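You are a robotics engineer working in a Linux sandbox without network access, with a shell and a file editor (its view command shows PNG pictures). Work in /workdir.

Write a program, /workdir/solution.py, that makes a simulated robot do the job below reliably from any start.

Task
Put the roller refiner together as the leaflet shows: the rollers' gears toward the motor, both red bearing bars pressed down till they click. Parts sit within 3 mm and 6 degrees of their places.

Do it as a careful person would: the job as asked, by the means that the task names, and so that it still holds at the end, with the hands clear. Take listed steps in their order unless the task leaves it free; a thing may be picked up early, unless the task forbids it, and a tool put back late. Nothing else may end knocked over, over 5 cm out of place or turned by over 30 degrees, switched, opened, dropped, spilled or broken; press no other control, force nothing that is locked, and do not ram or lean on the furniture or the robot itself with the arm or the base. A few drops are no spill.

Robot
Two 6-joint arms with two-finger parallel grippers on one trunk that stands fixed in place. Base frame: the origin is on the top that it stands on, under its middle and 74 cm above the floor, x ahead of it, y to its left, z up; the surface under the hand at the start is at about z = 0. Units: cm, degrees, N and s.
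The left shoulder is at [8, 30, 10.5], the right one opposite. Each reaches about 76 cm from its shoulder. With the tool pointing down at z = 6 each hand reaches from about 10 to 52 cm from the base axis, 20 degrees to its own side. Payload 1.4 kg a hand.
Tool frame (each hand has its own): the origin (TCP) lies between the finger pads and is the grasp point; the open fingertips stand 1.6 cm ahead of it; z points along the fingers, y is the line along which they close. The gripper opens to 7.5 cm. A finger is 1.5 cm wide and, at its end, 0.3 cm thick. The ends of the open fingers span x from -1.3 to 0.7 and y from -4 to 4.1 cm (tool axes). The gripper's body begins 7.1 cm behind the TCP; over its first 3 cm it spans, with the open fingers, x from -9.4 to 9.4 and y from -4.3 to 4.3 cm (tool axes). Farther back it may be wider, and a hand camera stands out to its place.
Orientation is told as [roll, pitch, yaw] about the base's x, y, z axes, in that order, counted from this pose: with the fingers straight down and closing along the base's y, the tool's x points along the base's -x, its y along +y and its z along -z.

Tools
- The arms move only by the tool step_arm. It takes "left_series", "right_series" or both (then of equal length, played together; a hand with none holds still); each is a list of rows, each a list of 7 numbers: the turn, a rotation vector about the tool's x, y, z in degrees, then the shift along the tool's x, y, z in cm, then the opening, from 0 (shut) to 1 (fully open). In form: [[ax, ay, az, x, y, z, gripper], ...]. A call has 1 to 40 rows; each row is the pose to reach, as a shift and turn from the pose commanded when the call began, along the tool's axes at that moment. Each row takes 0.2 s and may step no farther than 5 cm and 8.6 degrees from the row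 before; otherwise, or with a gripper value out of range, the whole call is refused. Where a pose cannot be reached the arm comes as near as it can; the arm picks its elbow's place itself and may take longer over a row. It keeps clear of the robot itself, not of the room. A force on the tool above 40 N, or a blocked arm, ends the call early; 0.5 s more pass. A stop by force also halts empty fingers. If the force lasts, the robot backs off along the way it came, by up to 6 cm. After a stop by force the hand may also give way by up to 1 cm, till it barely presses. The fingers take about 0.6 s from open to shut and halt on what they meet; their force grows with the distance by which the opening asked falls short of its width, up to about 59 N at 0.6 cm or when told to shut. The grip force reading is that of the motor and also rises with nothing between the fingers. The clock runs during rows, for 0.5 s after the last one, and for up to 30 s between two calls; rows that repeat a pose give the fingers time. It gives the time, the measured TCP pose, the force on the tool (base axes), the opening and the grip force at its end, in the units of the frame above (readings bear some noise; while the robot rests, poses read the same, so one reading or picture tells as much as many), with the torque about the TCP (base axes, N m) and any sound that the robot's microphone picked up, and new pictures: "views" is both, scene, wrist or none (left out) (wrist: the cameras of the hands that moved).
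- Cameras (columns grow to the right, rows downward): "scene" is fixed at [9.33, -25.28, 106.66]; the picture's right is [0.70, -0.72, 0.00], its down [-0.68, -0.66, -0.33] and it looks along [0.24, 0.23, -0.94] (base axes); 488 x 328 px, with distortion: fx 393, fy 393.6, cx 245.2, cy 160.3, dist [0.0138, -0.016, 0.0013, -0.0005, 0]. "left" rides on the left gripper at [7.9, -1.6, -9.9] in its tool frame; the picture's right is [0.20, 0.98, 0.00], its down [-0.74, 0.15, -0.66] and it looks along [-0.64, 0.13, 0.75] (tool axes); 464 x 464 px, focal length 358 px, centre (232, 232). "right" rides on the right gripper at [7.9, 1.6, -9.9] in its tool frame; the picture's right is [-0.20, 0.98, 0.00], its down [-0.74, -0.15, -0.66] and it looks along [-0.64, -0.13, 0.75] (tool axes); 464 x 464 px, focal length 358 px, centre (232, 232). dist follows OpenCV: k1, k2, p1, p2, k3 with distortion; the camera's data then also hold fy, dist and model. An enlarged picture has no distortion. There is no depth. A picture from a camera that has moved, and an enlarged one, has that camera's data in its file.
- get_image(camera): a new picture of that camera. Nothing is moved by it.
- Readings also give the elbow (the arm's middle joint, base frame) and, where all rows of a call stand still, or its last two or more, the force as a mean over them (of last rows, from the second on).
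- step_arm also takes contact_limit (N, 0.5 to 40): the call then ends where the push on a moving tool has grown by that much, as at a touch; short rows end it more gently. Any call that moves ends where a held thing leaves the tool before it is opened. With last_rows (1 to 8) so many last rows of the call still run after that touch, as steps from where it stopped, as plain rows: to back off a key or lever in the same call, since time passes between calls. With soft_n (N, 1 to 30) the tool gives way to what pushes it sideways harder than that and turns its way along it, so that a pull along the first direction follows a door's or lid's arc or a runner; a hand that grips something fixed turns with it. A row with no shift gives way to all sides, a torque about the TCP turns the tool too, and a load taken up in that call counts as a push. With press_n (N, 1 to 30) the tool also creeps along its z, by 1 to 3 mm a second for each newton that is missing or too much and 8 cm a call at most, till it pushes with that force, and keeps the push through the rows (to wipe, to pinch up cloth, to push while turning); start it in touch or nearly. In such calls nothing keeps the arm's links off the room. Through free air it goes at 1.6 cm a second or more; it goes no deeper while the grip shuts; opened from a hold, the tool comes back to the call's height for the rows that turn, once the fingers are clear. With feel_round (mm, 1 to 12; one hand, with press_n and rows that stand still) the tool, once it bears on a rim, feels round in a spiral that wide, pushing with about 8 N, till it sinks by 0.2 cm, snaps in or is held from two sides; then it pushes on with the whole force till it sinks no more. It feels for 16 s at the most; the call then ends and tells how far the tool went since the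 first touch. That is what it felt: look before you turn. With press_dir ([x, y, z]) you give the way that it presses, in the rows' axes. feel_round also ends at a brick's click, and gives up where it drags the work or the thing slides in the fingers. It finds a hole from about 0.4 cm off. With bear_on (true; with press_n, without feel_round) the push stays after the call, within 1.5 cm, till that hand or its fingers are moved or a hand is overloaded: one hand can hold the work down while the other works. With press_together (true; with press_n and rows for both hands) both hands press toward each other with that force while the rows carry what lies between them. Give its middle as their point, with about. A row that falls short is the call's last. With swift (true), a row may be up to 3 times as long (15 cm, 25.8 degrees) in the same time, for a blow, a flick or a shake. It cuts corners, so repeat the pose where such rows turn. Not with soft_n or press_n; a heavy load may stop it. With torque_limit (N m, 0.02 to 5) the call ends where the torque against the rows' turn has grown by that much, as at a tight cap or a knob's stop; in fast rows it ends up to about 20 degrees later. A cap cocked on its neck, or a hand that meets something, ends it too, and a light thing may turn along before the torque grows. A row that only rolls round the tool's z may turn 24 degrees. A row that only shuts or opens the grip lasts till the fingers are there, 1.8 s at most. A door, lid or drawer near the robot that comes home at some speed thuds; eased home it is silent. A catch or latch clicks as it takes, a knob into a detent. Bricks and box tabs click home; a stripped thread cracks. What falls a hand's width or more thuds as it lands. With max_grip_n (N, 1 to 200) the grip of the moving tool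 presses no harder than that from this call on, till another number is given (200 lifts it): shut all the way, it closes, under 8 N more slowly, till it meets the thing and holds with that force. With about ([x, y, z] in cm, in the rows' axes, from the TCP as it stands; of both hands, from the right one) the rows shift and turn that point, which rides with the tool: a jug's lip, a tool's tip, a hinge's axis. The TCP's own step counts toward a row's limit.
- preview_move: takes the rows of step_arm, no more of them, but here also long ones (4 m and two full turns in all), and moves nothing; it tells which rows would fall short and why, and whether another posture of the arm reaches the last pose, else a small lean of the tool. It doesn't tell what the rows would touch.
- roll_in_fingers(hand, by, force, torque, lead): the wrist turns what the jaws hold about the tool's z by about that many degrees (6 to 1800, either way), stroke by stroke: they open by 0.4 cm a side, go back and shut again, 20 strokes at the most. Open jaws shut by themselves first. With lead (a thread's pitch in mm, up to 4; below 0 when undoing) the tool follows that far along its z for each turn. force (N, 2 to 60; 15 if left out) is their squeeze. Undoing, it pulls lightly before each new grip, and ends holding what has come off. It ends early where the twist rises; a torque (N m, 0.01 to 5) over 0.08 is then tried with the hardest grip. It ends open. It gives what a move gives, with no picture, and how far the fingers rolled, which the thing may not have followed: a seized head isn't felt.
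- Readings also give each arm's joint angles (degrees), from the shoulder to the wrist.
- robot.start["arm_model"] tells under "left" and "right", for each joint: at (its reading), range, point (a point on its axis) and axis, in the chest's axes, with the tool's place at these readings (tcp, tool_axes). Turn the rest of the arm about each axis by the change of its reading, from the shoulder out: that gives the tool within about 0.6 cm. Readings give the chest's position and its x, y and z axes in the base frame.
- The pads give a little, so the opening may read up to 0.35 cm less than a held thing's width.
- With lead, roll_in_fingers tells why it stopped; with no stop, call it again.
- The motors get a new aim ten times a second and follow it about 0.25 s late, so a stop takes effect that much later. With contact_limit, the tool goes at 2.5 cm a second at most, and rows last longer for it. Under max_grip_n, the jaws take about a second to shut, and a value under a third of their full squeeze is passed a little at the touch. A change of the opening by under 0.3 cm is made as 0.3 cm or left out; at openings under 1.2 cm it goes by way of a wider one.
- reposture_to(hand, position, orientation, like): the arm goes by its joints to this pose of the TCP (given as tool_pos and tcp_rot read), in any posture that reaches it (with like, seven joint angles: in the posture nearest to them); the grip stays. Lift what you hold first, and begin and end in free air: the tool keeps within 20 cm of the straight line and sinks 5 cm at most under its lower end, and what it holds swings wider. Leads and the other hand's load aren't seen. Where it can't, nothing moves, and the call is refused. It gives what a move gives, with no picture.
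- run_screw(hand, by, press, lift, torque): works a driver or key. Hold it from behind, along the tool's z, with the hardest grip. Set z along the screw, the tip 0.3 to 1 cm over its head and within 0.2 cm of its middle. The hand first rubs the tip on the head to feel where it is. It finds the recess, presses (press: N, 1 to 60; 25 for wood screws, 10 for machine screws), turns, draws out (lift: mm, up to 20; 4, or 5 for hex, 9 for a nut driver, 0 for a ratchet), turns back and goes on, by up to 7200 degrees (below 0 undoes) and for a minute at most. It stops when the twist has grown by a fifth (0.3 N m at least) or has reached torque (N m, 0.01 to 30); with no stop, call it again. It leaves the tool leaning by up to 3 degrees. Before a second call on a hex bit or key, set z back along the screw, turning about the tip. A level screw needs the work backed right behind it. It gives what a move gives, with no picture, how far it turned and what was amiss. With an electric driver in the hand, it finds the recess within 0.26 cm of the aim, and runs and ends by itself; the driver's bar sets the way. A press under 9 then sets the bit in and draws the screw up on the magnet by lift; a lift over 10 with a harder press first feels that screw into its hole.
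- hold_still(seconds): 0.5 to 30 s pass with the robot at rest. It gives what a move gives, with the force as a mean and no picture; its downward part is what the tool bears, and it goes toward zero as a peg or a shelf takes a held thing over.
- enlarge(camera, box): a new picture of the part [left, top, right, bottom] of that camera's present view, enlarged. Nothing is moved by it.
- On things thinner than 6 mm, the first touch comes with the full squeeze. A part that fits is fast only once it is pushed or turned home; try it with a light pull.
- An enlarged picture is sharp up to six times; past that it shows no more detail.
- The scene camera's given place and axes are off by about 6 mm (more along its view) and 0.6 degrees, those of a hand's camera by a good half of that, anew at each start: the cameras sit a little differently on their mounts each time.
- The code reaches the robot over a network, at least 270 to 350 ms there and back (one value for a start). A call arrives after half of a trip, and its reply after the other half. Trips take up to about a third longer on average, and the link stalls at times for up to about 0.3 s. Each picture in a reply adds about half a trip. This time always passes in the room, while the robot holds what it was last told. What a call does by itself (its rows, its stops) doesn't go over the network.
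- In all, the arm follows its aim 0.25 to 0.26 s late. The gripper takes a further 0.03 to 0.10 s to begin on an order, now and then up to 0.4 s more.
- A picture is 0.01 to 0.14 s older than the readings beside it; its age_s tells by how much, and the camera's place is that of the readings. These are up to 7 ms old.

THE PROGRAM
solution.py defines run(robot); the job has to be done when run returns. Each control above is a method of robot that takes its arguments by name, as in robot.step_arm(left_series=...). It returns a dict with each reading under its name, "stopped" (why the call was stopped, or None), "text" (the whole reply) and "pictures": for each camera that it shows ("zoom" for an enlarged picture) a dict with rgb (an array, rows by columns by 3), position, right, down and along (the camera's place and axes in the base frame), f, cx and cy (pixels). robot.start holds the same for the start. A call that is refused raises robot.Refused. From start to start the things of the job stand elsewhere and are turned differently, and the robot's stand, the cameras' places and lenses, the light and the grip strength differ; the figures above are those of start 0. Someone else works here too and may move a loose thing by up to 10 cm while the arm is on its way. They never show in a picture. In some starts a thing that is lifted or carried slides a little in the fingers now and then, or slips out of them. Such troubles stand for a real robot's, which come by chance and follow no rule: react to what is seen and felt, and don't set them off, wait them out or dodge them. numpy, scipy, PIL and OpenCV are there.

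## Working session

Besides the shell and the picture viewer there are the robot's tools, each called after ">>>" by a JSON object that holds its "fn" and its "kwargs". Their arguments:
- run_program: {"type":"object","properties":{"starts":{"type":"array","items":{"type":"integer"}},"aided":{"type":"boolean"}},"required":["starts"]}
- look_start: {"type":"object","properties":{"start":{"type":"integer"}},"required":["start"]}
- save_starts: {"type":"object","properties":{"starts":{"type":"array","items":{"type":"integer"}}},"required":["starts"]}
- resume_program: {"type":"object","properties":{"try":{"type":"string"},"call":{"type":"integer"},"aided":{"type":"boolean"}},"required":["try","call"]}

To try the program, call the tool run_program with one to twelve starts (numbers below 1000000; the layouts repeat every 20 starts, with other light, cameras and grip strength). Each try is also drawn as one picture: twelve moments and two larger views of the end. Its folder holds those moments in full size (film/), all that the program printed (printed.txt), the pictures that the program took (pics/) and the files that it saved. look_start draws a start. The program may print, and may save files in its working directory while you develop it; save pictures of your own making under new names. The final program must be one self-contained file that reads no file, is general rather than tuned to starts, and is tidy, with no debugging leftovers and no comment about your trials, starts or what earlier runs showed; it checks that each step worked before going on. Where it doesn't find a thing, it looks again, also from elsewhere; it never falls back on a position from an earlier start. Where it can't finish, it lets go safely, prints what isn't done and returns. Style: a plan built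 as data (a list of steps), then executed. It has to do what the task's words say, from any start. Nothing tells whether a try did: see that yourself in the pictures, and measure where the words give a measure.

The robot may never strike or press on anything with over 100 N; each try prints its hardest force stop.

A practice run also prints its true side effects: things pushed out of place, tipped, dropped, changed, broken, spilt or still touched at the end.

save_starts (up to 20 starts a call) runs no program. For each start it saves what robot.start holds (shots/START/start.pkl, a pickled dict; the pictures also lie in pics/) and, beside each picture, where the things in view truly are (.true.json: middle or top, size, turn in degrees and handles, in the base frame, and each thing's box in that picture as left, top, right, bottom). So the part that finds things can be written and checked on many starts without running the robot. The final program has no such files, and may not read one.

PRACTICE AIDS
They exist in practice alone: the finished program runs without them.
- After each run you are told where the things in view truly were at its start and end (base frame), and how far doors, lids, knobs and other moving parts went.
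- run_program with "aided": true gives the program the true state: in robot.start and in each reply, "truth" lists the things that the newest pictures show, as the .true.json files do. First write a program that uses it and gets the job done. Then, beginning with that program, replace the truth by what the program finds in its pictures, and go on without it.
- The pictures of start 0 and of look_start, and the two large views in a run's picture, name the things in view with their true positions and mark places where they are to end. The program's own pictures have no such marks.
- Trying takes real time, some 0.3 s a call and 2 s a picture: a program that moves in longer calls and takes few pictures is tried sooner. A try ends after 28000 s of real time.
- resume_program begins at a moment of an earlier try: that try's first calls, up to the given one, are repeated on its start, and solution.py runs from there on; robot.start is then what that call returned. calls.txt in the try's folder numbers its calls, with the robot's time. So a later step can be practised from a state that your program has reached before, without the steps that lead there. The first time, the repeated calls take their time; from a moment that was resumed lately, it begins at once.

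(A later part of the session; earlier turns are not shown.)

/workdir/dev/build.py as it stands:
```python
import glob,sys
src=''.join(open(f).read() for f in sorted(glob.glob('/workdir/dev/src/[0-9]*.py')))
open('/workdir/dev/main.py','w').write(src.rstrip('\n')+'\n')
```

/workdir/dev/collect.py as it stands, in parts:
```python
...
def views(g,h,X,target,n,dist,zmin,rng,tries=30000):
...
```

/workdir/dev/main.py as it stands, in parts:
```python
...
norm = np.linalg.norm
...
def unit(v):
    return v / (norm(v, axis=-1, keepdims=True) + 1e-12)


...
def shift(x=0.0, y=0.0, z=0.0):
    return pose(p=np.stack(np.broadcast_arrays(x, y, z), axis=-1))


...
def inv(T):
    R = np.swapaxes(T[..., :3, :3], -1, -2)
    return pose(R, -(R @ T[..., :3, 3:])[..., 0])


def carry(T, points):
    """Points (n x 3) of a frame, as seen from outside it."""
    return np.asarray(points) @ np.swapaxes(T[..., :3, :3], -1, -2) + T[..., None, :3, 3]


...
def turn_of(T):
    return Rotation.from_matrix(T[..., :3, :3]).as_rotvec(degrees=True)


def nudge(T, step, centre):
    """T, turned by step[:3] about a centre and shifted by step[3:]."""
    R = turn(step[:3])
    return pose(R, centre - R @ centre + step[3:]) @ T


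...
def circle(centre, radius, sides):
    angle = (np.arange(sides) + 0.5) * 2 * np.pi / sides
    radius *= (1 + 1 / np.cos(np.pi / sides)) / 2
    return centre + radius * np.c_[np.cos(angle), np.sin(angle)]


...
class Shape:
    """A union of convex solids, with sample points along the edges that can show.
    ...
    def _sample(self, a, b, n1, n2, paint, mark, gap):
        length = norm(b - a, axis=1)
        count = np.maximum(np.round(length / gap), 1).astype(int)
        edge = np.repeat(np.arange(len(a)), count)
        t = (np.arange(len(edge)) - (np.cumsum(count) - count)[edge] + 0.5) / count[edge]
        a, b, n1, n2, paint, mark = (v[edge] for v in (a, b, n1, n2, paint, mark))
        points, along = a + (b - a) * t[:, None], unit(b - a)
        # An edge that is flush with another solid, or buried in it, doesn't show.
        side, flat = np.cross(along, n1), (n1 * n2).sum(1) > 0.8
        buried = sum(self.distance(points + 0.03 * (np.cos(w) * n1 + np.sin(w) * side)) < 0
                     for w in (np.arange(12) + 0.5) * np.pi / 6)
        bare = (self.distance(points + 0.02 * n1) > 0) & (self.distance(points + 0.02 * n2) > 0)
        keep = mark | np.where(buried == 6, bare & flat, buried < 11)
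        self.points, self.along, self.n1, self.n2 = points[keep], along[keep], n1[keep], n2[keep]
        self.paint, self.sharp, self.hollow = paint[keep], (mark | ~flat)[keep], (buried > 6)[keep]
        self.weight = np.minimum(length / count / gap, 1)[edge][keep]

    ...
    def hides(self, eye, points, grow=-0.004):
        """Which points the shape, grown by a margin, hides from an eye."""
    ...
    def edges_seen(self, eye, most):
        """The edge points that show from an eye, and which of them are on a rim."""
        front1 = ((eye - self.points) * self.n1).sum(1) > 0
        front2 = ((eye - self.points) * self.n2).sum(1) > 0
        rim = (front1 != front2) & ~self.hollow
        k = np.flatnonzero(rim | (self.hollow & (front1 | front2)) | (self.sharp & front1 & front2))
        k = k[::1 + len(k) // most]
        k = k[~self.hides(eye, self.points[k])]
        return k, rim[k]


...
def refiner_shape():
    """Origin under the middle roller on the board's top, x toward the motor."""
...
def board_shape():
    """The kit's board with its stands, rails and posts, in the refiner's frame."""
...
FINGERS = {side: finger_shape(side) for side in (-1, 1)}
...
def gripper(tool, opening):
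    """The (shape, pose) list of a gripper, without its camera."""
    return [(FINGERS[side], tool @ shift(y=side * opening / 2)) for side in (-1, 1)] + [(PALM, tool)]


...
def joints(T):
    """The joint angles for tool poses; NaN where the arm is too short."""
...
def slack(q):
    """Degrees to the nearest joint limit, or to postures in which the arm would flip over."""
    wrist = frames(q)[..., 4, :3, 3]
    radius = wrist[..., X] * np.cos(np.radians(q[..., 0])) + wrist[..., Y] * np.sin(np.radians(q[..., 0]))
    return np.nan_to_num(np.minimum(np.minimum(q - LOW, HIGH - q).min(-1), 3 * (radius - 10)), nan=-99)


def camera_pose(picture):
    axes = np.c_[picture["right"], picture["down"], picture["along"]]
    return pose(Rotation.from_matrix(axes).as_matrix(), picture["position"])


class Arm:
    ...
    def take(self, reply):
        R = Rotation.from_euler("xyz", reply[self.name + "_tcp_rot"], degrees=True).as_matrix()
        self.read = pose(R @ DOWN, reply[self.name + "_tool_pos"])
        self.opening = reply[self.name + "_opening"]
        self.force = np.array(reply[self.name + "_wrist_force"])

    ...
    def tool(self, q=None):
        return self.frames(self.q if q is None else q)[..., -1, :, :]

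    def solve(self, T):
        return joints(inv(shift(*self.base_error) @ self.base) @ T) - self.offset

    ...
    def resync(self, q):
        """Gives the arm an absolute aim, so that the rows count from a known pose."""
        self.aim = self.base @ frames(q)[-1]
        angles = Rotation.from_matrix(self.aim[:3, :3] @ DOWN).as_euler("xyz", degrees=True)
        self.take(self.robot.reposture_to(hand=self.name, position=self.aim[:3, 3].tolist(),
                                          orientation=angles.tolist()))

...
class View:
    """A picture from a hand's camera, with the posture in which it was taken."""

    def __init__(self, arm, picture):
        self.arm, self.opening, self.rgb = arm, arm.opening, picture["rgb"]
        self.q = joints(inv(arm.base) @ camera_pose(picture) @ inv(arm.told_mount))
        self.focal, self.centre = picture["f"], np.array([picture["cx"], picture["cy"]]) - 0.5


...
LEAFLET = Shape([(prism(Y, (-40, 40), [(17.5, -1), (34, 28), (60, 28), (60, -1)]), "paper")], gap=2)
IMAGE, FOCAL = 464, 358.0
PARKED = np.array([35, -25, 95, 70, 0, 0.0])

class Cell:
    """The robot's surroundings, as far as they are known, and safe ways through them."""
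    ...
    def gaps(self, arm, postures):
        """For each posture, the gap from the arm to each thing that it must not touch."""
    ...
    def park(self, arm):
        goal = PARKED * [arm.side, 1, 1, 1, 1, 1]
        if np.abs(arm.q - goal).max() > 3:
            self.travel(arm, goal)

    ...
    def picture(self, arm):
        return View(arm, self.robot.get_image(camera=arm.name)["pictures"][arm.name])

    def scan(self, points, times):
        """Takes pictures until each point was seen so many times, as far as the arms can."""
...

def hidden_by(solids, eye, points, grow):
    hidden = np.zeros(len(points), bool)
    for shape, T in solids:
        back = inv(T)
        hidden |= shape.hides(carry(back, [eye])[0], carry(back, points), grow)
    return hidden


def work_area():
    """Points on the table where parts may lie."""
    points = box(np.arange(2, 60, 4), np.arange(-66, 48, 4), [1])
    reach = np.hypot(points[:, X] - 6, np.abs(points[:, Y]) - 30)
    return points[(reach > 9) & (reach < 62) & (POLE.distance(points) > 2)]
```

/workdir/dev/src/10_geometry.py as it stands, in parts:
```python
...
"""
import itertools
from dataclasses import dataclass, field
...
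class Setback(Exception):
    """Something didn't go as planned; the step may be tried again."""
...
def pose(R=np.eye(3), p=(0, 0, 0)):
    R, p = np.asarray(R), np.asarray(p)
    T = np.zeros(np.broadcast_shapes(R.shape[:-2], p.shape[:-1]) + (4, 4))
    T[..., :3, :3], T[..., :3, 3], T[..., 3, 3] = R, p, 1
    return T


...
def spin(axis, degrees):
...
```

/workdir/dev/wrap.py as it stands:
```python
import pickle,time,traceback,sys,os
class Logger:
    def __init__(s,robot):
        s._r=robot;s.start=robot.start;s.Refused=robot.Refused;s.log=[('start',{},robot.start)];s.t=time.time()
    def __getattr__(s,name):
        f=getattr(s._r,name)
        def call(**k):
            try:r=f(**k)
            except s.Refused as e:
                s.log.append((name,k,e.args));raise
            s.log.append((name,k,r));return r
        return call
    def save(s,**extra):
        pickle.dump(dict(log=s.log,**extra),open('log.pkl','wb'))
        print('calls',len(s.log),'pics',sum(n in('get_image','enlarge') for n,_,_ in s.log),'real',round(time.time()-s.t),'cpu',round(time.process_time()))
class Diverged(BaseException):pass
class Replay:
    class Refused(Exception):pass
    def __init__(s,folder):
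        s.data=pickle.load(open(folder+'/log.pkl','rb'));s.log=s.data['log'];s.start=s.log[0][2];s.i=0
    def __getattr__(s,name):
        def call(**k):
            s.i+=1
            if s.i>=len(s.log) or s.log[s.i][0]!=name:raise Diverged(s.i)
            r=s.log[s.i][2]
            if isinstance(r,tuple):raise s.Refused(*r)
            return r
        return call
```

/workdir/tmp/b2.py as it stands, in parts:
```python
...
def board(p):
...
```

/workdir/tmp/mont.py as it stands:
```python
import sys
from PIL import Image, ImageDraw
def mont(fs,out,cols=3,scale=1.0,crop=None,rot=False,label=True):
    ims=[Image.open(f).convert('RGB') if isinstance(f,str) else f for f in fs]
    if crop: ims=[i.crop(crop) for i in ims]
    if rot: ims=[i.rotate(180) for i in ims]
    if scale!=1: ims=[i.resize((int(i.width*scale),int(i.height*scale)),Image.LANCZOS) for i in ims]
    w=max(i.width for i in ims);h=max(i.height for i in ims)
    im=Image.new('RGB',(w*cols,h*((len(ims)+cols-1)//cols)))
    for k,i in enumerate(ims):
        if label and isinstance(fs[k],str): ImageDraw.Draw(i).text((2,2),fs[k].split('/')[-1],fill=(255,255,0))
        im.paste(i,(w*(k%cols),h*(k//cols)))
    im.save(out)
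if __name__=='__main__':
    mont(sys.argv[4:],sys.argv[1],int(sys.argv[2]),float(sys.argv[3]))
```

```bash
cd /workdir
cat > tmp/t3.py <<'E'
import sys,time;sys.path.insert(0,'/workdir/dev')
import main as m,wrap,numpy as np
np.set_printoptions(precision=1,suppress=True,linewidth=200)
r=wrap.Replay('runs/013_start19');c=m.Cell(r)
old=c.route
def route(arm,goal):
    try:return old(arm,goal)
    except m.Setback:
        P=np.linspace(arm.q,goal,12);print(np.c_[P,c.gaps(arm,P),m.slack(P),arm.tool(P)[:,:3,3]]);raise
c.route=route
for a in c.arms:a.resync(a.solve(m.shift(z=2)@a.tool()));c.park(a)
V=c.scan(m.work_area(),2)
E
python3 tmp/t3.py 2>&1 | head -14
```

```text
[[  -0.2   20.2   67.    64.7   38.   -94.7    9.8    4.6   22.3   20.5   23.    47.5   21.3   22.3   49.4   16.2   26.6]
 [  -7.7   16.2   71.1   66.5   35.5  -95.4   10.1    6.    22.6   18.4   23.5   46.2   21.1   20.5   45.3   11.3   26.4]
 [ -15.2   12.1   75.2   68.2   33.1  -96.2   10.4    6.2   22.9   16.3   22.1   40.9   20.9   18.8   40.7    7.4   26.1]
 [ -22.7    8.1   79.3   69.9   30.7  -96.9   10.5    4.5   23.    14.7   18.    35.8   20.    17.1   35.7    4.3   25.7]
 [ -30.2    4.    83.3   71.6   28.3  -97.7   10.1    5.9   22.6   13.8   13.4   30.9   18.9   15.4   30.5    2.2   25.2]
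 [ -37.7   -0.    87.4   73.4   25.9  -98.4    9.6    6.8   22.1   12.7    9.6   26.6   17.4   13.6   25.2    1.1   24.6]
 [ -45.2   -4.    91.5   75.1   23.4  -99.2    9.    11.2   21.5    8.2    7.5   23.3   15.8   11.9   20.1    0.8   23.9]
 [ -52.7   -8.1   95.6   76.8   21.  -100.     8.3   15.6   20.8    4.8    7.3   20.5   14.3   10.2   15.2    1.4   23.1]
 [ -60.1  -12.1   99.7   78.5   18.6 -100.7    7.5   19.8   20.     0.6    6.6   19.4   12.7    8.5   10.8    2.8   22.2]
 [ -67.6  -16.2  103.8   80.3   16.2 -101.5    6.6   23.9   19.1   -1.6    6.7   20.1   10.7    6.7    6.9    4.8   21.2]
 [ -75.1  -20.2  107.9   82.    13.8 -102.2    5.6   27.6   18.1   -0.7    6.5   22.3    8.8    5.     3.6    7.3   20.1]
 [ -82.6  -24.3  112.    83.7   11.3 -103.     4.5   31.    17.     2.7    6.3   24.8    6.9    3.3    1.    10.2   18.9]]
Traceback (most recent call last):
  File "/workdir/tmp/t3.py", line 12, in <module>
```

```bash
cd /workdir; cat > dev/src/40_vision.py <<'E'


# ------------------------------------------------------------------ vision

IMAGE, FOCAL, LAST_ROW = 464, 358.0, 380


def hidden_by(solids, eye, points, grow=-0.004):
    hidden = np.zeros(len(points), bool)
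    for shape, T in solids:
        back = inv(T)
        hidden |= shape.hides(carry(back, [eye])[0], carry(back, points), grow)
    return hidden


def sample(image, pixels):
    return cv2.remap(image, np.ascontiguousarray(pixels, np.float32), None, cv2.INTER_LINEAR)


def slopes(image, blur):
    """Gradients with doubled angles, so that those of the colours add up."""
    image = cv2.GaussianBlur(image, (0, 0), blur)
    gx, gy = (cv2.Sobel(image, cv2.CV_32F, *order, scale=blur / 8) for order in ((1, 0), (0, 1)))
    return np.dstack([(gx * gx - gy * gy).sum(2), 2 * (gx * gy).sum(2)])


@dataclass
class Outline:
    """Points on the edges of a model, as a picture should show them."""
    points: np.ndarray
    pixels: np.ndarray
    normals: np.ndarray
    weight: np.ndarray
    paint: np.ndarray
    rim: np.ndarray

    def __getitem__(self, which):
        return Outline(*(value[which] for value in vars(self).values()))


class View:
    """A picture from a hand's camera, with the posture in which it was taken."""

    def __init__(self, arm, picture):
        self.arm, self.opening, self.rgb = arm, arm.opening, picture["rgb"]
        self.q = joints(inv(arm.base) @ camera_pose(picture) @ inv(arm.told_mount))
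        self.focal, self.centre = picture["f"], np.array([picture["cx"], picture["cy"]]) - 0.5
        self.log = np.log(self.rgb.astype(np.float32) + 20)
        self.cache = {}
        self.update()

    def update(self):
        """Places the camera by the arm's present calibration."""
        tool = self.arm.tool(self.q)
        self.camera, self.fingers = tool @ self.arm.mount, gripper(tool, self.opening)[:2]

    def pixels(self, points):
        local = (points - self.camera[:3, 3]) @ self.camera[:3, :3]
        return self.centre + self.focal * local[..., :2] / np.maximum(local[..., 2:], 0.01)

    def rays(self, pixels):
        local = np.insert((pixels - self.centre) / self.focal, 2, 1, axis=-1)
        return unit(local @ self.camera[:3, :3].T)

    def shows(self, points, others=()):
        pixels = self.pixels(points)
        shown = ((pixels > 3) & (pixels < (IMAGE - 4, LAST_ROW))).all(1)
        shown[shown] = ~hidden_by(self.fingers + list(others), self.camera[:3, 3], points[shown])
        return shown

    def outline(self, shape, T, others=(), most=900):
        eye = self.camera[:3, 3]
        k, rim, share = shape.edges_seen(carry(inv(T), [eye])[0], most)
        points = carry(T, shape.points[k])
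        pixels = self.pixels(points)
        along = (self.pixels(points + 0.01 * shape.along[k] @ T[:3, :3].T) - pixels) / 0.01
        weight = share * shape.weight[k] * norm(along, axis=1)
        outline = Outline(points, pixels, unit(along[:, ::-1] * (-1, 1)), weight, shape.paint[k], rim)
        return outline[self.shows(points, others)]

    def edges_near(self, outline, reach, blur):
        """Offsets and strengths of the picture's best edges across each point of an outline."""
        if blur not in self.cache:
            self.cache[blur] = slopes(self.log, blur)
        step, (nx, ny) = 0.7 * blur, outline.normals.T[..., None]
        offsets = np.arange(-int(reach / step) - 2, int(reach / step) + 3) * step
        line = outline.pixels[:, None] + offsets[:, None] * outline.normals[:, None]
        aside = 2 * blur * np.stack([-ny, nx], axis=-1)
        slope = sum(sample(self.cache[blur], line + k * aside) for k in (-1, 0, 1)) / 3
        slope = np.sqrt(np.maximum(slope[..., 0] * (nx * nx - ny * ny) + slope[..., 1] * 2 * nx * ny, 0))
        a, b, c = slope[:, :-2], slope[:, 1:-1], slope[:, 2:]
        peak = np.where((b > a) & (b >= c), b, 0)
        at = offsets[1:-1] + step * np.clip(0.5 * (a - c) / np.minimum(a - 2 * b + c, -1e-9), -0.5, 0.5)
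        strength = peak ** 2 / (peak ** 2 + 0.02 ** 2) * (0.6 + 0.4 * peak / (peak + 0.15))
        best = np.argsort(-strength * np.exp(-0.5 * (at / reach) ** 2), axis=1)[:, :4]
        return np.take_along_axis(at, best, 1), np.take_along_axis(strength, best, 1)

    def rates(self, outline, centre):
        """How far each point moves across its edge as the model turns about a centre or shifts."""
        local = (outline.points - self.camera[:3, 3]) @ self.camera[:3, :3]
        inward = -(outline.normals * local[:, :2]).sum(1) / local[:, 2]
        rate = (self.focal / local[:, 2:] * np.c_[outline.normals, inward]) @ self.camera[:3, :3].T
        return np.c_[np.radians(np.cross(outline.points - centre, rate)), rate]

    def edge_maps(self):
        """At half size, for 12 directions: how much more of an edge there is than nearby."""
        if "maps" not in self.cache:
            slope = slopes(cv2.resize(self.log, None, fx=0.5, fy=0.5, interpolation=cv2.INTER_AREA), 0.7)
            maps = []
            for angle in np.arange(12) * np.pi / 6:
                edge = np.maximum(2 * slope @ np.float32([np.cos(angle), np.sin(angle)]) - norm(slope, axis=2), 0)
                edge = cv2.GaussianBlur(edge / (edge + 0.03 ** 2), (0, 0), 1)
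                maps.append(edge - 0.7 * cv2.blur(edge, (21, 21)))
            self.cache["maps"] = np.array(maps)
        return self.cache["maps"]

    def search(self, shape, poses, reach, others=()):
        """Slides each pose over the picture by up to `reach` pixels; the best come first."""
        half, found = int(reach / 2), []
        maps = np.pad(self.edge_maps(), ((0, 0), (half, half), (half, half)))
        windows = np.lib.stride_tricks.sliding_window_view(maps, (2 * half + 1,) * 2, axis=(1, 2))
        for T in poses:
            outline = self.outline(shape, T, others, 300)
            if len(outline.weight) < 10:
                continue
            direction = np.round(np.arctan2(*outline.normals.T[::-1]) * 12 / np.pi).astype(int) % 12
            column, row = np.round(outline.pixels.T / 2 - 0.25).astype(int)
            scores = np.tensordot(outline.weight.astype(np.float32), windows[direction, row, column], 1)
            best = np.array(np.unravel_index(scores.argmax(), scores.shape))[::-1]
            middle = outline.pixels.mean(0)
            swing = np.degrees(np.cross(*self.rays(np.array([middle, middle + 2 * (best - half)]))))
            moved = nudge(T, np.r_[swing, 0, 0, 0], self.camera[:3, 3])
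            found.append((scores.max() / np.sqrt(outline.weight.sum()), moved))
        return sorted(found, key=lambda entry: -entry[0])


def match(at, strength, expected, sigma):
    """Where each point's edge most likely is, and how surely there is one."""
    likely = strength * np.exp(-0.5 * ((at - expected[:, None]) / sigma) ** 2)
    total = likely.sum(1)
    return (likely * at).sum(1) / (total + 1e-9), total / (total + 0.25)


@dataclass
class Fit:
    """A pose, how much of its outline the pictures bear out, and that outline's pixels."""
    pose: np.ndarray
    score: float = 0.0
    length: float = 0.0
    information: np.ndarray = None


def leeway(angles, shifts, frame=np.eye(4)):
    """How far a pose may be off, about and along the axes of a frame."""
    return np.kron(np.eye(2), frame[:3, :3]) * np.r_[np.broadcast_to(angles, 3), np.broadcast_to(shifts, 3)]


def track(views, shape, T, freedom, others=(), reach=8, outline=View.outline):
    """Fits a model's edges to the pictures, from a pose that is a few pixels off."""
    start, centre, x = T, carry(T, [shape.middle])[0], np.zeros(6)
    for reach in np.geomspace(reach, 2, int(np.log2(reach)) + 1):
        blur, rows = 0.8 if reach < 6 else 1.5, []
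        for view in views:
            seen = outline(view, shape, T, others)
            if len(seen.weight) > 5:
                rows.append((*view.edges_near(seen, reach + 4, blur), seen.weight,
                             view.rates(seen, carry(T, [shape.middle])[0]) @ freedom))
        if not rows:
            return Fit(start)
        (at, strength, weight, rates), last = map(np.concatenate, zip(*rows)), x
        for sigma in np.geomspace(0.6 * reach, max(0.2 * reach, 0.7), 8):
            goal, sure = match(at, strength, rates @ (x - last), sigma)
            weighted = rates.T * weight * sure / (30 * sigma ** 2)
            x = np.linalg.solve(weighted @ rates + np.eye(6), weighted @ (goal + rates @ last))
        T = nudge(start, freedom @ x, centre)
    found = [match(at, strength, rates @ (x - last) + aside, 0.7)[1] for aside in (0, -3.5, 3.5)]
    score = weight @ (found[0] - (found[1] + found[2]) / 2) / weight.sum()
    return Fit(T, score, weight.sum(), weighted @ rates)
E
python3 - <<'E'
p='/workdir/dev/src/60_cell.py';s=open(p).read()
a=s.index("def hidden_by");b=s.index("def work_area")
s=s[:a]+s[b:]
s=s.replace("IMAGE, FOCAL = 464, 358.0\n","")
open(p,'w').write(s)
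p='/workdir/dev/src/10_geometry.py';s=open(p).read()
s=s.replace('''        """The edge points that show from an eye, and which of them are on a rim."""''','''        """The edge points that show from an eye, which are on a rim, and the length for each."""''')
s=s.replace('''        k = k[::1 + len(k) // most]
        k = k[~self.hides(eye, self.points[k])]
        return k, rim[k]''','''        stride = 1 + len(k) // most
        k = k[::stride][~self.hides(eye, self.points[k[::stride]])]
        return k, rim[k], stride * self.length[k]''')
s=s.replace("self.weight = np.minimum(length / count / gap, 1)[edge][keep]","self.length = (length / count)[edge][keep]")
open(p,'w').write(s)
p='/workdir/dev/src/40_vision.py';s=open(p).read()
s=s.replace("k, rim, share = shape","k, rim, length = shape").replace("weight = share * shape.weight[k] * norm(along, axis=1)","weight = length * norm(along, axis=1)")
open(p,'w').write(s)
E
python3 dev/build.py
cat > dev/data.py <<'E'
import sys,glob,pickle,time;sys.path[:0]=['/workdir/dev','/workdir/tmp']
import main as m,numpy as np,cv2,wrap
from mont import mont,Image
np.set_printoptions(precision=2,suppress=True,linewidth=200)
RUN={int(f.split('start')[1]):f for f in glob.glob('/workdir/runs/01[123]_start*')}
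def load(s,folder=None):
    r=wrap.Replay(folder or RUN[s]);c=m.Cell(r);V=[];truth={}
    for n,k,rep in r.log:
        if isinstance(rep,tuple):continue
        if 'left_tool_pos' in rep:
            for a in c.arms:a.take(rep)
        for t in rep.get('truth',[]):truth[t['name'],tuple(t['centre'])]=t
        if n=='get_image':V.append(m.View(c.arms[k['camera']=='right'],rep['pictures'][k['camera']]))
    n=r.data.get('n',0)
    return c,V[:n],V[n:],list(truth.values())
def draw(v,items,others=(),scale=2,crop=None):
    im=cv2.resize(v.rgb,None,fx=scale,fy=scale,interpolation=cv2.INTER_CUBIC);allp=[]
    for i,(sh,T) in enumerate(items):
        o=v.outline(sh,T,[x for x in list(others)+list(items) if x[1] is not T],3000);allp.append(o.pixels)
        for p in (o.pixels+.5)*scale-.5:cv2.circle(im,tuple((p*16).round().astype(int)),8,[(255,255,0),(0,255,255),(255,0,255)][i%3],-1,cv2.LINE_AA,4)
    im=Image.fromarray(im)
    if crop:
        c=(allp[0].mean(0) if len(allp[0]) else np.array([232,232]))*scale;im=im.crop((c[0]-crop,c[1]-crop,c[0]+crop,c[1]+crop))
    return im
def sheet(ims,cols=4,scale=1):mont(ims,'/workdir/tmp/m0.png',cols,scale)
E
cat > tmp/t4.py <<'E'
from data import *
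A={'left':[],'right':[]};ims=[]
for s in range(19):
    c,V,C,truth=load(s)
    for a in c.arms:
        vs=[v for v in V if v.arm is a];v=vs[0]
        v.log=np.mean([x.log for x in vs],0);v.rgb=np.clip(np.exp(v.log)-20,0,255).astype(np.uint8)
        sh=m.Shape([(sol+(0,side*v.opening/2,0),'black') for side in(-1,1) for sol in m.FINGERS[side].solids],gap=.08)
        tool=a.tool(v.q);v.fingers=[]
        def outline(view,shape,T,others):
            o=view.outline(shape,T,(),3000);return o[o.rim&(m.carry(m.inv(T),o.points)[:,2]>-5.8)]
        F=m.leeway(.4,.3,v.camera);cen=m.carry(tool,[sh.middle])[0]-v.camera[:3,3]
        F[3:,:3]=np.radians(np.cross(F[:3,:3].T,cen).T)
        f=m.track([v],sh,tool,F,reach=16,outline=outline)
        mount=m.inv(f.pose)@v.camera
        d=np.r_[m.turn_of(mount@m.inv(a.told_mount)),mount[:3,3]-a.told_mount[:3,3]]
        x=np.r_[m.turn_of(mount),mount[:3,3]];A[a.name].append(np.r_[d,x]);print(s,a.name,d,x,round(f.score,2))
        if s<2:ims.append(draw(v,[(sh,f.pose)]))
for h in A:print(np.mean(A[h],0),np.std(A[h],0),sep='\n')
sheet(ims,2)
E
PYTHONPATH=dev python3 tmp/t4.py
```

```text
Traceback (most recent call last):
  File "/workdir/tmp/t4.py", line 1, in <module>
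    from data import *
  File "/workdir/dev/data.py", line 2, in <module>
    import main as m,numpy as np,cv2,wrap
  File "/workdir/dev/main.py", line 11, in <module>
    import cv2
ModuleNotFoundError: No module named 'cv2'
```

View /workdir/tmp/m0.png

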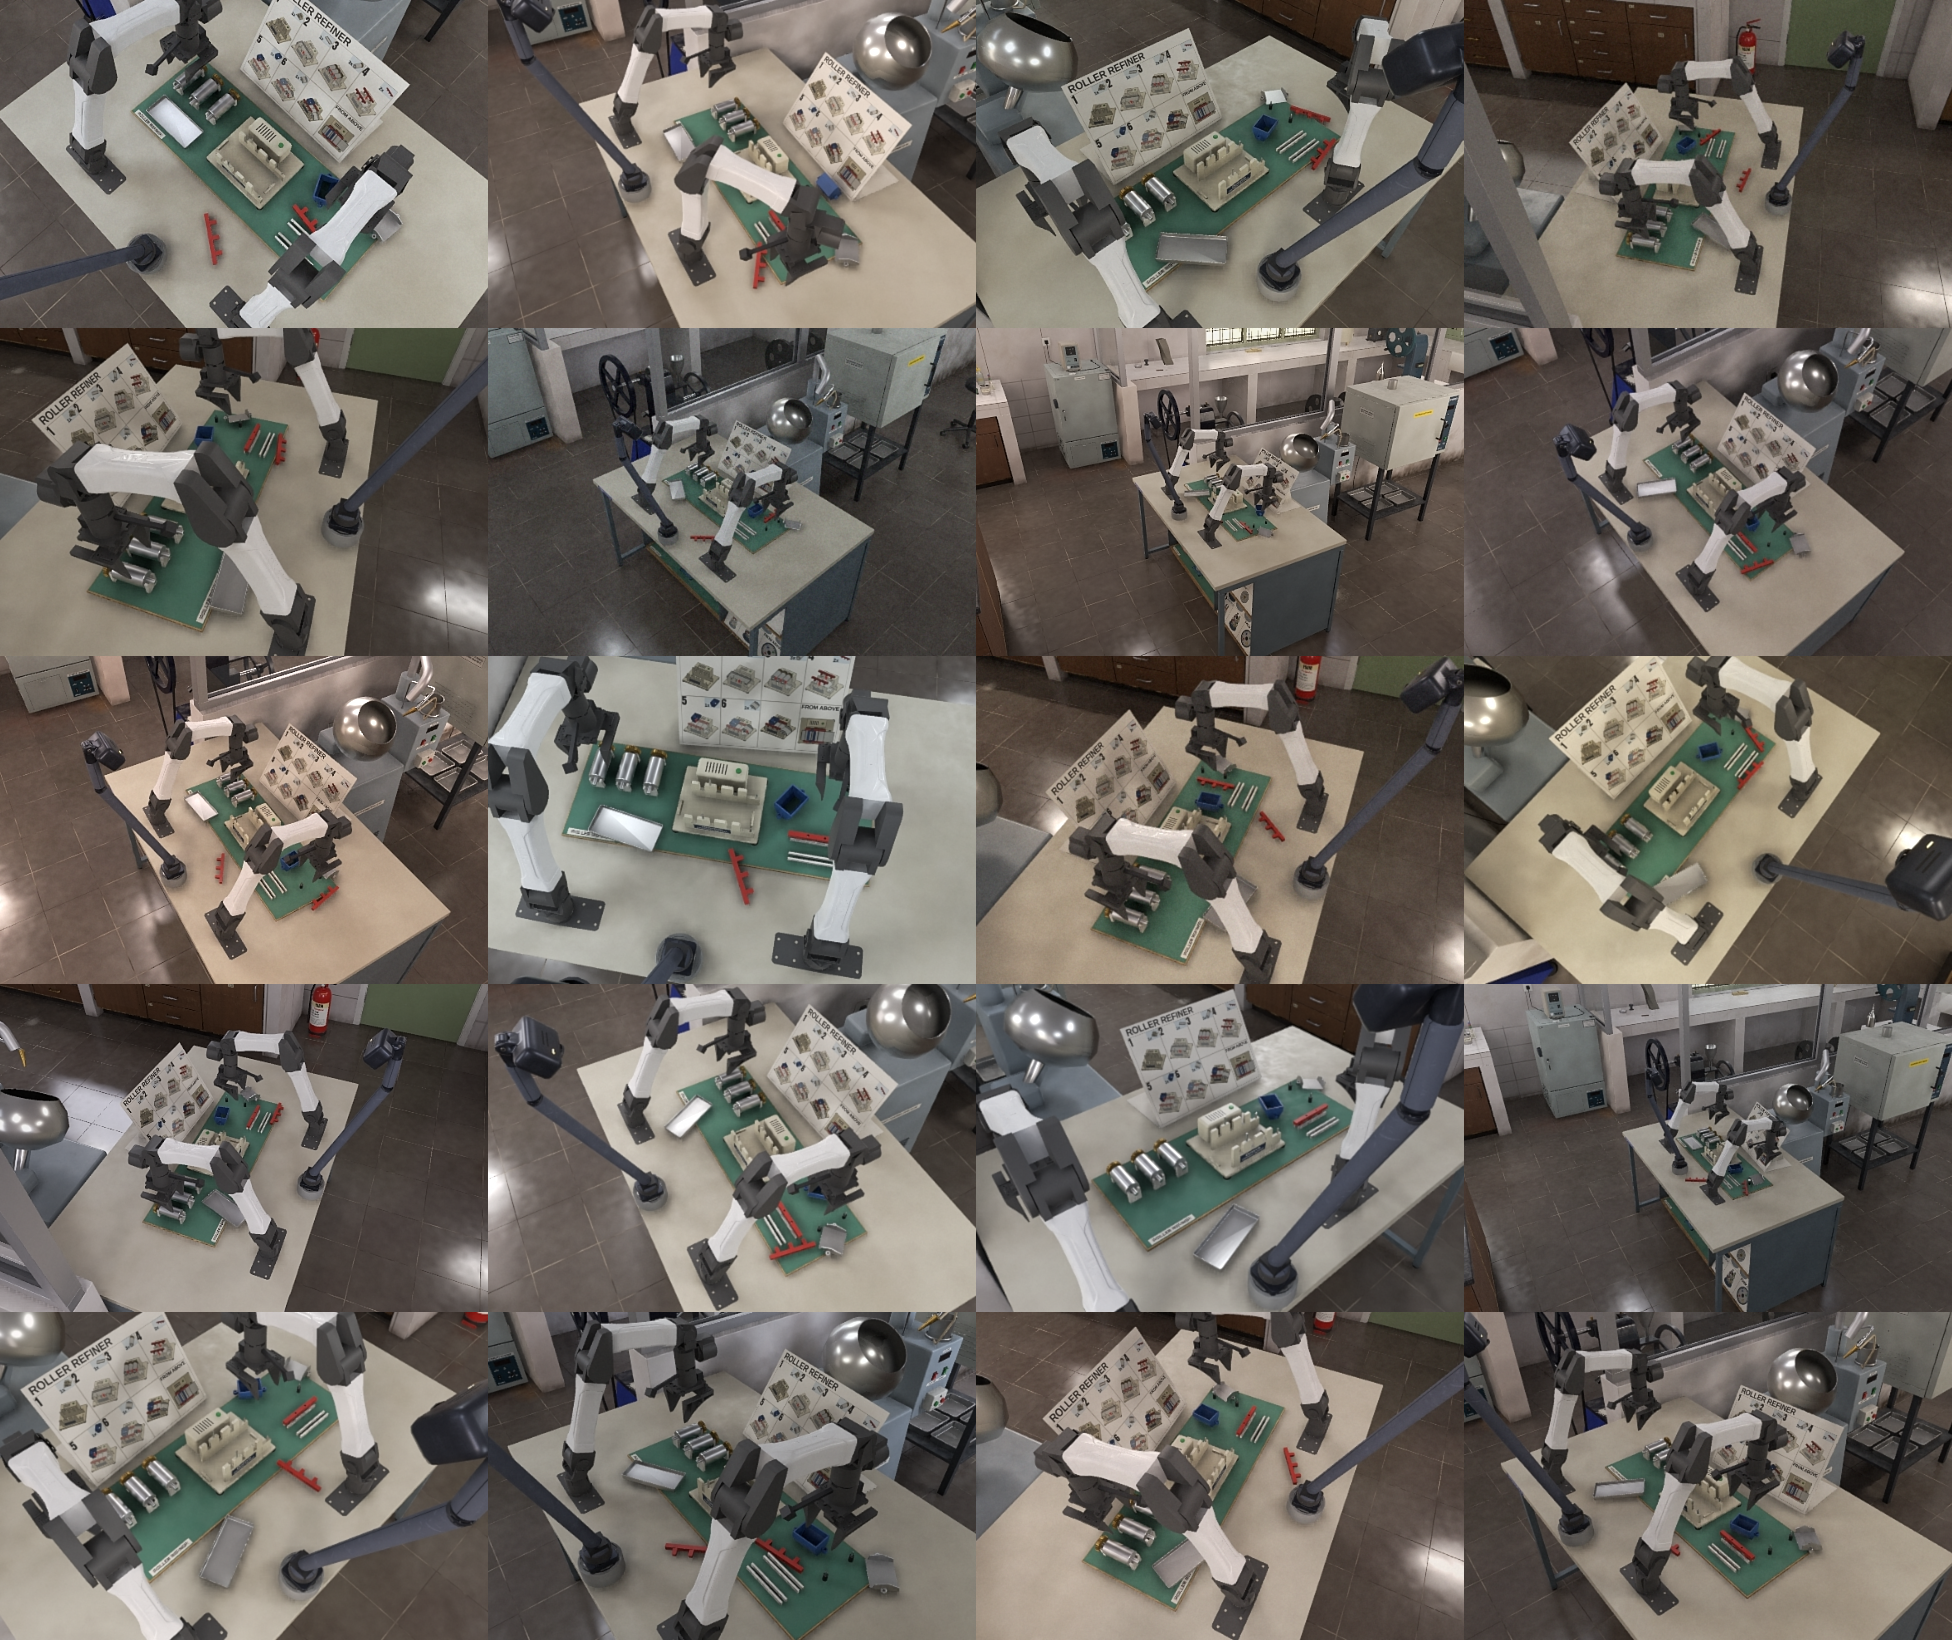

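```bash
cd /workdir; cat > py <<'E'
#!/bin/bash
cd /workdir; python3 dev/build.py; PYTHONPATH=$PYTHONPATH:/workdir/dev OMP_NUM_THREADS=1 OPENBLAS_NUM_THREADS=1 exec python3 "$@"
E
chmod +x py; ./py tmp/t4.py
```

```text
0 left [ 0.24  0.04  0.13  0.15 -0.23 -0.  ] [-34.1  -28.03  74.77   8.15  -1.87 -10.  ] 0.69
0 right [-0.11  0.14 -0.14 -0.25  0.33 -0.01] [-29.56 -35.91  96.77   7.75   2.01  -9.97] 0.72
1 left [ 0.1  -0.15 -0.03 -0.33 -0.12  0.27] [-34.37 -28.17  74.61   7.55  -1.66  -9.75] 0.71
1 right [-0.34 -0.16  0.14  0.1   0.08  0.  ] [-29.82 -36.2   97.13   7.9    1.8   -9.99] 0.72
2 left [-0.07 -0.18 -0.05 -0.28  0.06  0.16] [-34.52 -28.03  74.63   7.64  -1.66  -9.85] 0.69
2 right [ 0.2   0.02 -0.21  0.16  0.17 -0.39] [-29.34 -36.29  96.53   8.11   1.72 -10.34] 0.69
3 left [-0.34 -0.05  0.08 -0.06 -0.15  0.08] [-34.62 -27.84  74.74   7.77  -1.87  -9.95] 0.74
3 right [ 0.17 -0.19 -0.15 -0.53 -0.07  0.31] [-29.63 -36.54  96.42   7.37   1.46  -9.6 ] 0.71
4 left [ 0.07 -0.15 -0.03  0.38  0.08  0.15] [-34.46 -28.1   74.6    8.19  -1.6   -9.88] 0.71
4 right [-0.3  -0.07  0.14  0.39 -0.01 -0.44] [-29.83 -36.06  97.05   8.22   1.51 -10.43] 0.7
5 left [ 0.14 -0.15  0.02 -0.33 -0.18  0.36] [-34.23 -28.16  74.63   7.63  -1.9   -9.67] 0.73
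5 right [ 0.07 -0.09 -0.06 -0.4  -0.    0.24] [-29.49 -36.36  96.68   7.61   1.62  -9.73] 0.71
6 left [-0.14 -0.05  0.17  0.   -0.29  0.1 ] [-34.51 -27.93  74.78   7.93  -1.81  -9.94] 0.7
6 right [ 0.05  0.07  0.11  0.04 -0.42 -0.06] [-29.43 -36.23  96.8    7.92   1.34 -10.04] 0.7
7 left [ 0.37 -0.01 -0.11 -0.03  0.11  0.27] [-34.06 -28.18  74.5    7.92  -1.56  -9.73] 0.71
7 right [-0.28  0.01 -0.01  0.6   0.18 -0.38] [-29.67 -35.99  96.94   8.56   1.8  -10.32] 0.69
8 left [-0.08 -0.28 -0.05 -0.37 -0.09  0.84] [-34.41 -28.17  74.66   7.46  -1.63  -9.19] 0.73
8 right [-0.16 -0.11  0.15 -0.02 -0.22  0.41] [-29.5  -36.36  97.04   7.77   1.47  -9.54] 0.72
9 left [-0.07 -0.35  0.    0.32 -0.17  0.02] [-34.6  -28.12  74.74   8.11  -1.75 -10.03] 0.7
9 right [ 0.07  0.01 -0.27  0.32  0.37 -0.14] [-29.46 -36.16  96.67   8.05   2.01 -10.13] 0.71
10 left [ 0.16 -0.1  -0.22 -0.    0.2   0.15] [-34.22 -28.07  74.49   7.78  -1.46  -9.89] 0.7
10 right [ 0.18 -0.11 -0.08 -0.16 -0.    0.53] [-29.42 -36.46  96.66   7.64   1.54  -9.44] 0.71
11 left [ 0.12 -0.17 -0.02  0.82 -0.12 -0.13] [-34.37 -28.33  74.64   8.62  -1.84 -10.17] 0.72
11 right [ 0.14  0.13 -0.17  0.68  0.16 -0.54] [-29.4  -36.34  96.72   8.44   1.66 -10.41] 0.72
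12 left [-0.1  -0.05 -0.01  0.12  0.    0.56] [-34.48 -27.93  74.63   7.89  -1.64  -9.48] 0.71
12 right [-0.32 -0.07  0.03  0.19  0.39  0.22] [-29.74 -36.06  96.9    7.95   1.93  -9.75] 0.71
13 left [-0.11 -0.11 -0.01  0.39 -0.28 -0.05] [-34.52 -27.95  74.65   8.18  -1.87 -10.13] 0.72
13 right [ 0.07 -0.3  -0.01 -0.05 -0.11 -0.21] [-29.72 -36.55  96.77   7.73   1.51 -10.19] 0.69
14 left [ 0.26  0.01 -0.18  0.04 -0.24  0.27] [-34.14 -27.98  74.51   7.88  -1.81  -9.75] 0.7
14 right [-0.3  -0.09  0.27  0.04 -0.53  0.39] [-29.65 -36.14  97.2    7.85   1.18  -9.57] 0.71
15 left [ 0.23  0.12 -0.19 -0.07 -0.25 -0.05] [-34.13 -27.93  74.43   7.93  -1.93 -10.07] 0.69
15 right [ 0.01 -0.07 -0.14 -0.48 -0.07  0.21] [-29.65 -36.19  96.69   7.54   1.57  -9.77] 0.7
16 left [ 0.21 -0.35 -0.15 -0.61 -0.02  0.36] [-34.43 -28.3   74.47   7.33  -1.6   -9.64] 0.67
16 right [-0.12 -0.03  0.17 -0.17 -0.49  0.29] [-29.63 -36.17  97.06   7.8    1.2   -9.67] 0.71
17 left [ 0.13 -0.24 -0.09  0.1   0.23 -0.15] [-34.51 -28.21  74.59   7.97  -1.32 -10.17] 0.7
17 right [ 0.32  0.06 -0.04  0.36 -0.11 -0.01] [-29.28 -36.48  96.72   8.13   1.63  -9.98] 0.7
18 left [-0.07  0.02  0.12 -0.11  0.23  0.31] [-34.49 -27.98  74.74   7.7   -1.47  -9.73] 0.68
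18 right [-0.04  0.04  0.16 -0.32 -0.02  0.22] [-29.53 -36.26  97.     7.53   1.45  -9.73] 0.7
[  0.06  -0.12  -0.03   0.01  -0.06   0.19 -34.38 -28.07  74.62   7.88  -1.7   -9.84]
[0.17 0.13 0.11 0.32 0.17 0.24 0.17 0.13 0.1  0.29 0.17 0.24]
[ -0.04  -0.04  -0.01   0.03  -0.02   0.03 -29.57 -36.25  96.83   7.89   1.6   -9.93]
[0.2  0.11 0.15 0.34 0.26 0.31 0.15 0.18 0.2  0.3  0.23 0.3 ]
```

```bash
cd /workdir; python3 - <<'E'
p='/workdir/dev/src/40_vision.py';s=open(p).read()
s=s.replace('''@dataclass
class Outline:''','''def free_pixels(mount, opening):
    """A picture that is 1 where the hand doesn't hide the room from its own camera."""
    free = np.ones((IMAGE, IMAGE), np.float32)
    free[LAST_ROW:] = 0
    for shape, T in gripper(inv(mount), opening)[:2]:
        for corners in shape.solids:
            local = carry(T, corners)
            pixels = np.int32(local[:, :2] / local[:, 2:] * FOCAL + IMAGE / 2)
            cv2.fillConvexPoly(free, cv2.convexHull(pixels), 0)
    return cv2.erode(free, np.ones((9, 9)), borderValue=0)


@dataclass
class Outline:''')
s=s.replace('''gripper(tool, self.opening)[:2]

    def pixels''','''gripper(tool, self.opening)[:2]
        self.free = free_pixels(self.arm.mount, self.opening)

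    def paint(self, name):
        """For each pixel, how surely it has that paint."""
        if name not in self.cache:
            r, g, b = np.moveaxis(cv2.GaussianBlur(self.log, (0, 0), 0.7), 2, 0)
            excess = {"red": r - g - 0.5, "blue": b - r - 0.25, "green": np.minimum(g - r - 0.25, g - b),
                      "brass": np.minimum(r - b - 0.65, g - b - 0.4)}[name]
            self.cache[name] = np.clip(0.5 + 5 * excess, 0, 1)
        return self.cache[name]

    def pixels''')
s=s.replace('''def match(at''','''def mosaic(views, image_of, points):
    """The mean of the views' images at a grid of points, and how many views show each."""
    total = count = 0
    for view in views:
        pixels = view.pixels(points)
        free = sample(view.free, pixels)
        total, count = total + free * sample(image_of(view), pixels), count + free
    return total / (count + 1e-6), count


def grid(x, y, step, height):
    xs, ys = np.meshgrid(np.arange(*x, step), np.arange(*y, step), indexing="ij")
    return np.dstack([xs, ys, np.full(xs.shape, height)])


def match(at''')
open(p,'w').write(s)
E
cat > dev/src/50_calibration.py <<'E'


# ------------------------------------------------------------- calibration

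REFINER, BOARD = refiner_shape(), board_shape()


def calibrate_mount(arm, views):
    """Only the fingers stay sharp in the mean of many pictures; they show how the camera sits."""
    def rims(view, shape, T, others):
        outline = view.outline(shape, T, others, 3000)
        return outline[outline.rim & (carry(inv(T), outline.points)[:, Z] > -5.8)]

    mean = copy.copy(views[0])
    mean.log, mean.cache, mean.fingers = np.mean([view.log for view in views], axis=0), {}, []
    fingers = Shape([(corners + (0, side * mean.opening / 2, 0), "black")
                     for side in FINGERS for corners in FINGERS[side].solids], gap=0.08)
    fit = track([mean], fingers, arm.tool(mean.q), leeway(0.4, 0.3), reach=16, outline=rims)
    if fit.score < 0.4:
        raise Setback(f"the {arm.name} camera doesn't show its fingers")
    arm.mount = inv(fit.pose) @ mean.camera


def find_board(views):
    """Roughly where the refiner stands: it is the bare patch in the middle of the green board."""
    points = grid((-10, 80), (-80, 60), 1, BOARD_TOP)
    green, count = mosaic(views, lambda view: view.paint("green"), points)
    green = np.pad((green - 0.5) * np.minimum(count, 1), 45)
    best, near = (-np.inf, None), grid((-45, 46), (-45, 46), 1, 0)
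    for yaw in np.arange(-90, 90, 2):
        x, y = np.abs(np.moveaxis(near @ spin(Z, yaw)[:3, :2], 2, 0))
        pattern = np.select([(x < 9) & (y < 10), (x < 14) & (y < 38), (x < 19) & (y < 43)], [-1, 1, -1])
        scores = cv2.matchTemplate(green, pattern.astype(np.float32), cv2.TM_CCORR)
        if scores.max() > best[0]:
            best = scores.max(), shift(*points[np.unravel_index(scores.argmax(), scores.shape)]) @ spin(Z, yaw)
    if best[0] < 400:
        raise Setback("the green board isn't in sight")
    return [best[1] @ spin(Z, yaw) @ shift(*-BOARD.middle[:2]) for yaw in (0, 180)]


def sight_refiner(view, T, reach, others=()):
    """The refiner as one picture shows it, from a pose that is up to `reach` pixels off."""
    turns = np.linspace(-1, 1, 2 * (reach // 30) + 1) * (reach // 30) * 4
    found = view.search(REFINER, T @ spin(Z, turns), reach, others)
    fits = [track([view], REFINER, guess, leeway(3, 1), others, 16) for _, guess in found[:2]]
    return max(fits, key=lambda fit: fit.score, default=Fit(T))


def calibrate(arms, sightings, refiner):
    """Finds the joints' offsets that make all views agree; gives the refiner's pose."""
    def apply(x):
        for arm, own in zip(arms, x[3:].reshape(2, 9)):
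            arm.offset, arm.base_error = own[:6], own[6:]
        return shift(x[0], x[1]) @ refiner @ spin(Z, x[2])

    def misfit(x):
        T, errors = apply(x), []
        for view, seen in sightings:
            error = inv(T) @ view.arm.tool(view.q) @ view.arm.mount @ seen
            errors += [turn_of(error) / 0.3, (carry(error, [REFINER.middle])[0] - REFINER.middle) / 0.12]
        return np.concatenate(errors + [x[3:] / np.tile([0.7, 0.7, 1, 3, 1.5, 3, 0.3, 0.3, 0.3], 2)])

    solution = least_squares(misfit, np.zeros(21), loss="soft_l1")
    return apply(solution.x), solution
E
sed -i 's/^import itertools/import copy\nimport itertools/' dev/src/10_geometry.py
cat > tmp/t5.py <<'E'
from data import *
out={}
for s in range(19):
    c,V,C,truth=load(s);t=time.time()
    for a in c.arms:m.calibrate_mount(a,[v for v in V if v.arm is a])
    for v in V+C:v.update()
    G=m.find_board(V);ref=np.array([x for x in truth if x['name']=='roller refiner'][0]['centre'])
    fits=[[m.sight_refiner(v,g,70) for v in C] for g in G];sc=np.array([[f.score for f in F] for F in fits]);k=sc.sum(1).argmax()
    print(s,G[0][:2,3]-ref[:2]+(3.1,-.6),m.turn_of(G[0])[2].round(),k,sc[k],sc[1-k].max().round(2))
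    S=[(v,m.inv(v.camera)@f.pose) for v,f in zip(C,fits[k]) if f.score>.3]
    T,sol=m.calibrate(c.arms,S,G[k])
    for v in V+C:v.update()
    F=[m.sight_refiner(v,T,20) for v in C]
    S=[(v,m.inv(v.camera)@f.pose) for v,f in zip(C,F) if f.score>.3]
    T,sol=m.calibrate(c.arms,S,T)
    r=sol.fun[:-18].reshape(-1,6)*([.3]*3+[.12]*3)
    print('  ',np.array([f.score for f in F]),T[:2,3]-ref[:2]+(3.1,-.6),m.turn_of(T)[2].round(1),np.sqrt((r**2).mean(0)),round(time.time()-t,1))
    if s<4:print(sol.x[3:].reshape(2,9))
    out[s]=(T,[(a.offset,a.base_error,a.mount) for a in c.arms])
pickle.dump(out,open('tmp/calib.pkl','wb'))
E
./py tmp/t5.py
```

```text
0 [-1.26 -0.42] -2.0 0 [0.42 0.42 0.48 0.38 0.46 0.35 0.34 0.4  0.38 0.43] 0.15
   [0.42 0.42 0.47 0.38 0.46 0.36 0.34 0.4  0.38 0.43] [0.05 0.63] 0.7 [0.37 0.37 0.12 0.13 0.24 0.15] 3.6
[[ 0.19  0.19 -0.36  2.09 -3.76  2.73  0.08 -0.46 -0.26]
 [ 0.26  0.14  0.12 -0.8   0.87 -1.78 -0.08  0.46  0.07]]
1 [-0.26  0.58] -2.0 0 [0.46 0.36 0.34 0.43 0.52 0.44 0.36 0.37 0.48 0.37] 0.16
   [0.46 0.36 0.33 0.43 0.52 0.44 0.36 0.36 0.48 0.37] [0.06 0.68] 0.8 [0.18 0.19 0.22 0.12 0.12 0.07] 3.8
[[ 1.3   0.06  0.68  2.15  1.26  2.77  0.12  0.14 -0.12]
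 [-0.    0.09 -0.11 -0.07 -2.19  1.45 -0.12 -0.14  0.02]]
2 [-1.3  0.5] 0.0 0 [0.36 0.35 0.47 0.41 0.12 0.4  0.39 0.47 0.37 0.37] 0.34
   [0.36 0.35 0.47 0.41 0.39 0.4  0.39 0.47 0.37 0.37] [ 0.83 -0.37] -0.3 [0.22 0.32 0.23 0.08 0.08 0.11] 3.5
[[-0.29  0.19 -0.23 -2.23  0.16  1.29 -0.17 -0.02 -0.11]
 [-0.96 -0.19 -0.28 -0.51 -0.58 -0.82  0.17  0.02 -0.1 ]]
3 [-0.26 -0.42] -2.0 0 [0.41 0.35 0.41 0.35 0.35 0.44 0.29 0.37 0.4  0.38] 0.13
   [0.41 0.35 0.41 0.35 0.35 0.44 0.3  0.37 0.39 0.38] [-0.13 -0.28] -0.2 [0.18 0.19 0.17 0.14 0.09 0.1 ] 3.6
[[ 0.19  0.42 -0.07  1.13 -0.37 -0.84 -0.03 -0.17 -0.09]
 [-0.38 -0.06  0.3   0.98  0.62 -2.7   0.03  0.17 -0.04]]
4 [-0.33  0.42] 2.0 0 [0.44 0.35 0.41 0.36 0.36 0.45 0.41 0.12 0.41 0.36] 0.12
   [0.44 0.35 0.41 0.36 0.36 0.45 0.41 0.31 0.41 0.36] [-0.77 -0.58] -0.9 [0.13 0.18 0.19 0.11 0.07 0.06] 3.7
5 [-0.26 -0.42] -2.0 0 [0.41 0.31 0.39 0.44 0.33 0.43 0.45 0.35 0.45 0.35] 0.13
   [0.41 0.31 0.39 0.43 0.33 0.43 0.45 0.35 0.45 0.35] [-0.58  0.46] 0.4 [0.16 0.22 0.18 0.13 0.14 0.07] 3.3
6 [-0.26  0.58] -2.0 0 [0.5  0.39 0.36 0.37 0.28 0.45 0.38 0.47 0.36 0.36] 0.11
   [0.5  0.39 0.36 0.37 0.28 0.45 0.38 0.47 0.36 0.36] [0.05 0.04] -0.1 [0.2  0.35 0.19 0.14 0.1  0.12] 3.1
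7 [-1.33 -0.58] 2.0 0 [0.1  0.44 0.17 0.38 0.4  0.43 0.33 0.38 0.39 0.36] 0.14
   [0.39 0.44 0.36 0.38 0.4  0.43 0.33 0.38 0.39 0.36] [ 0.82 -1.6 ] -2.8 [0.2  0.26 0.19 0.12 0.12 0.09] 3.6
8 [-1.3 -0.5] 0.0 0 [0.5  0.34 0.46 0.4  0.39 0.43 0.35 0.46 0.36 0.36] 0.14
   [0.5  0.34 0.46 0.4  0.38 0.43 0.35 0.46 0.35 0.36] [0.61 0.02] -0.2 [0.24 0.27 0.2  0.11 0.12 0.08] 3.3
9 [-0.33  0.42] 2.0 0 [0.37 0.4  0.33 0.39 0.35 0.41 0.38 0.44 0.34 0.38] 0.14
   [0.37 0.4  0.33 0.39 0.35 0.41 0.38 0.44 0.34 0.38] [-0.41 -0.45] -0.4 [0.26 0.24 0.3  0.15 0.11 0.13] 3.4Traceback (most recent call last):
  File "/workdir/tmp/t5.py", line 7, in <module>
    G=m.find_board(V);ref=np.array([x for x in truth if x['name']=='roller refiner'][0]['centre'])
  File "/workdir/dev/main.py", line 746, in find_board
    raise Setback("the green board isn't in sight")
main.Setback: the green board isn't in sight
```

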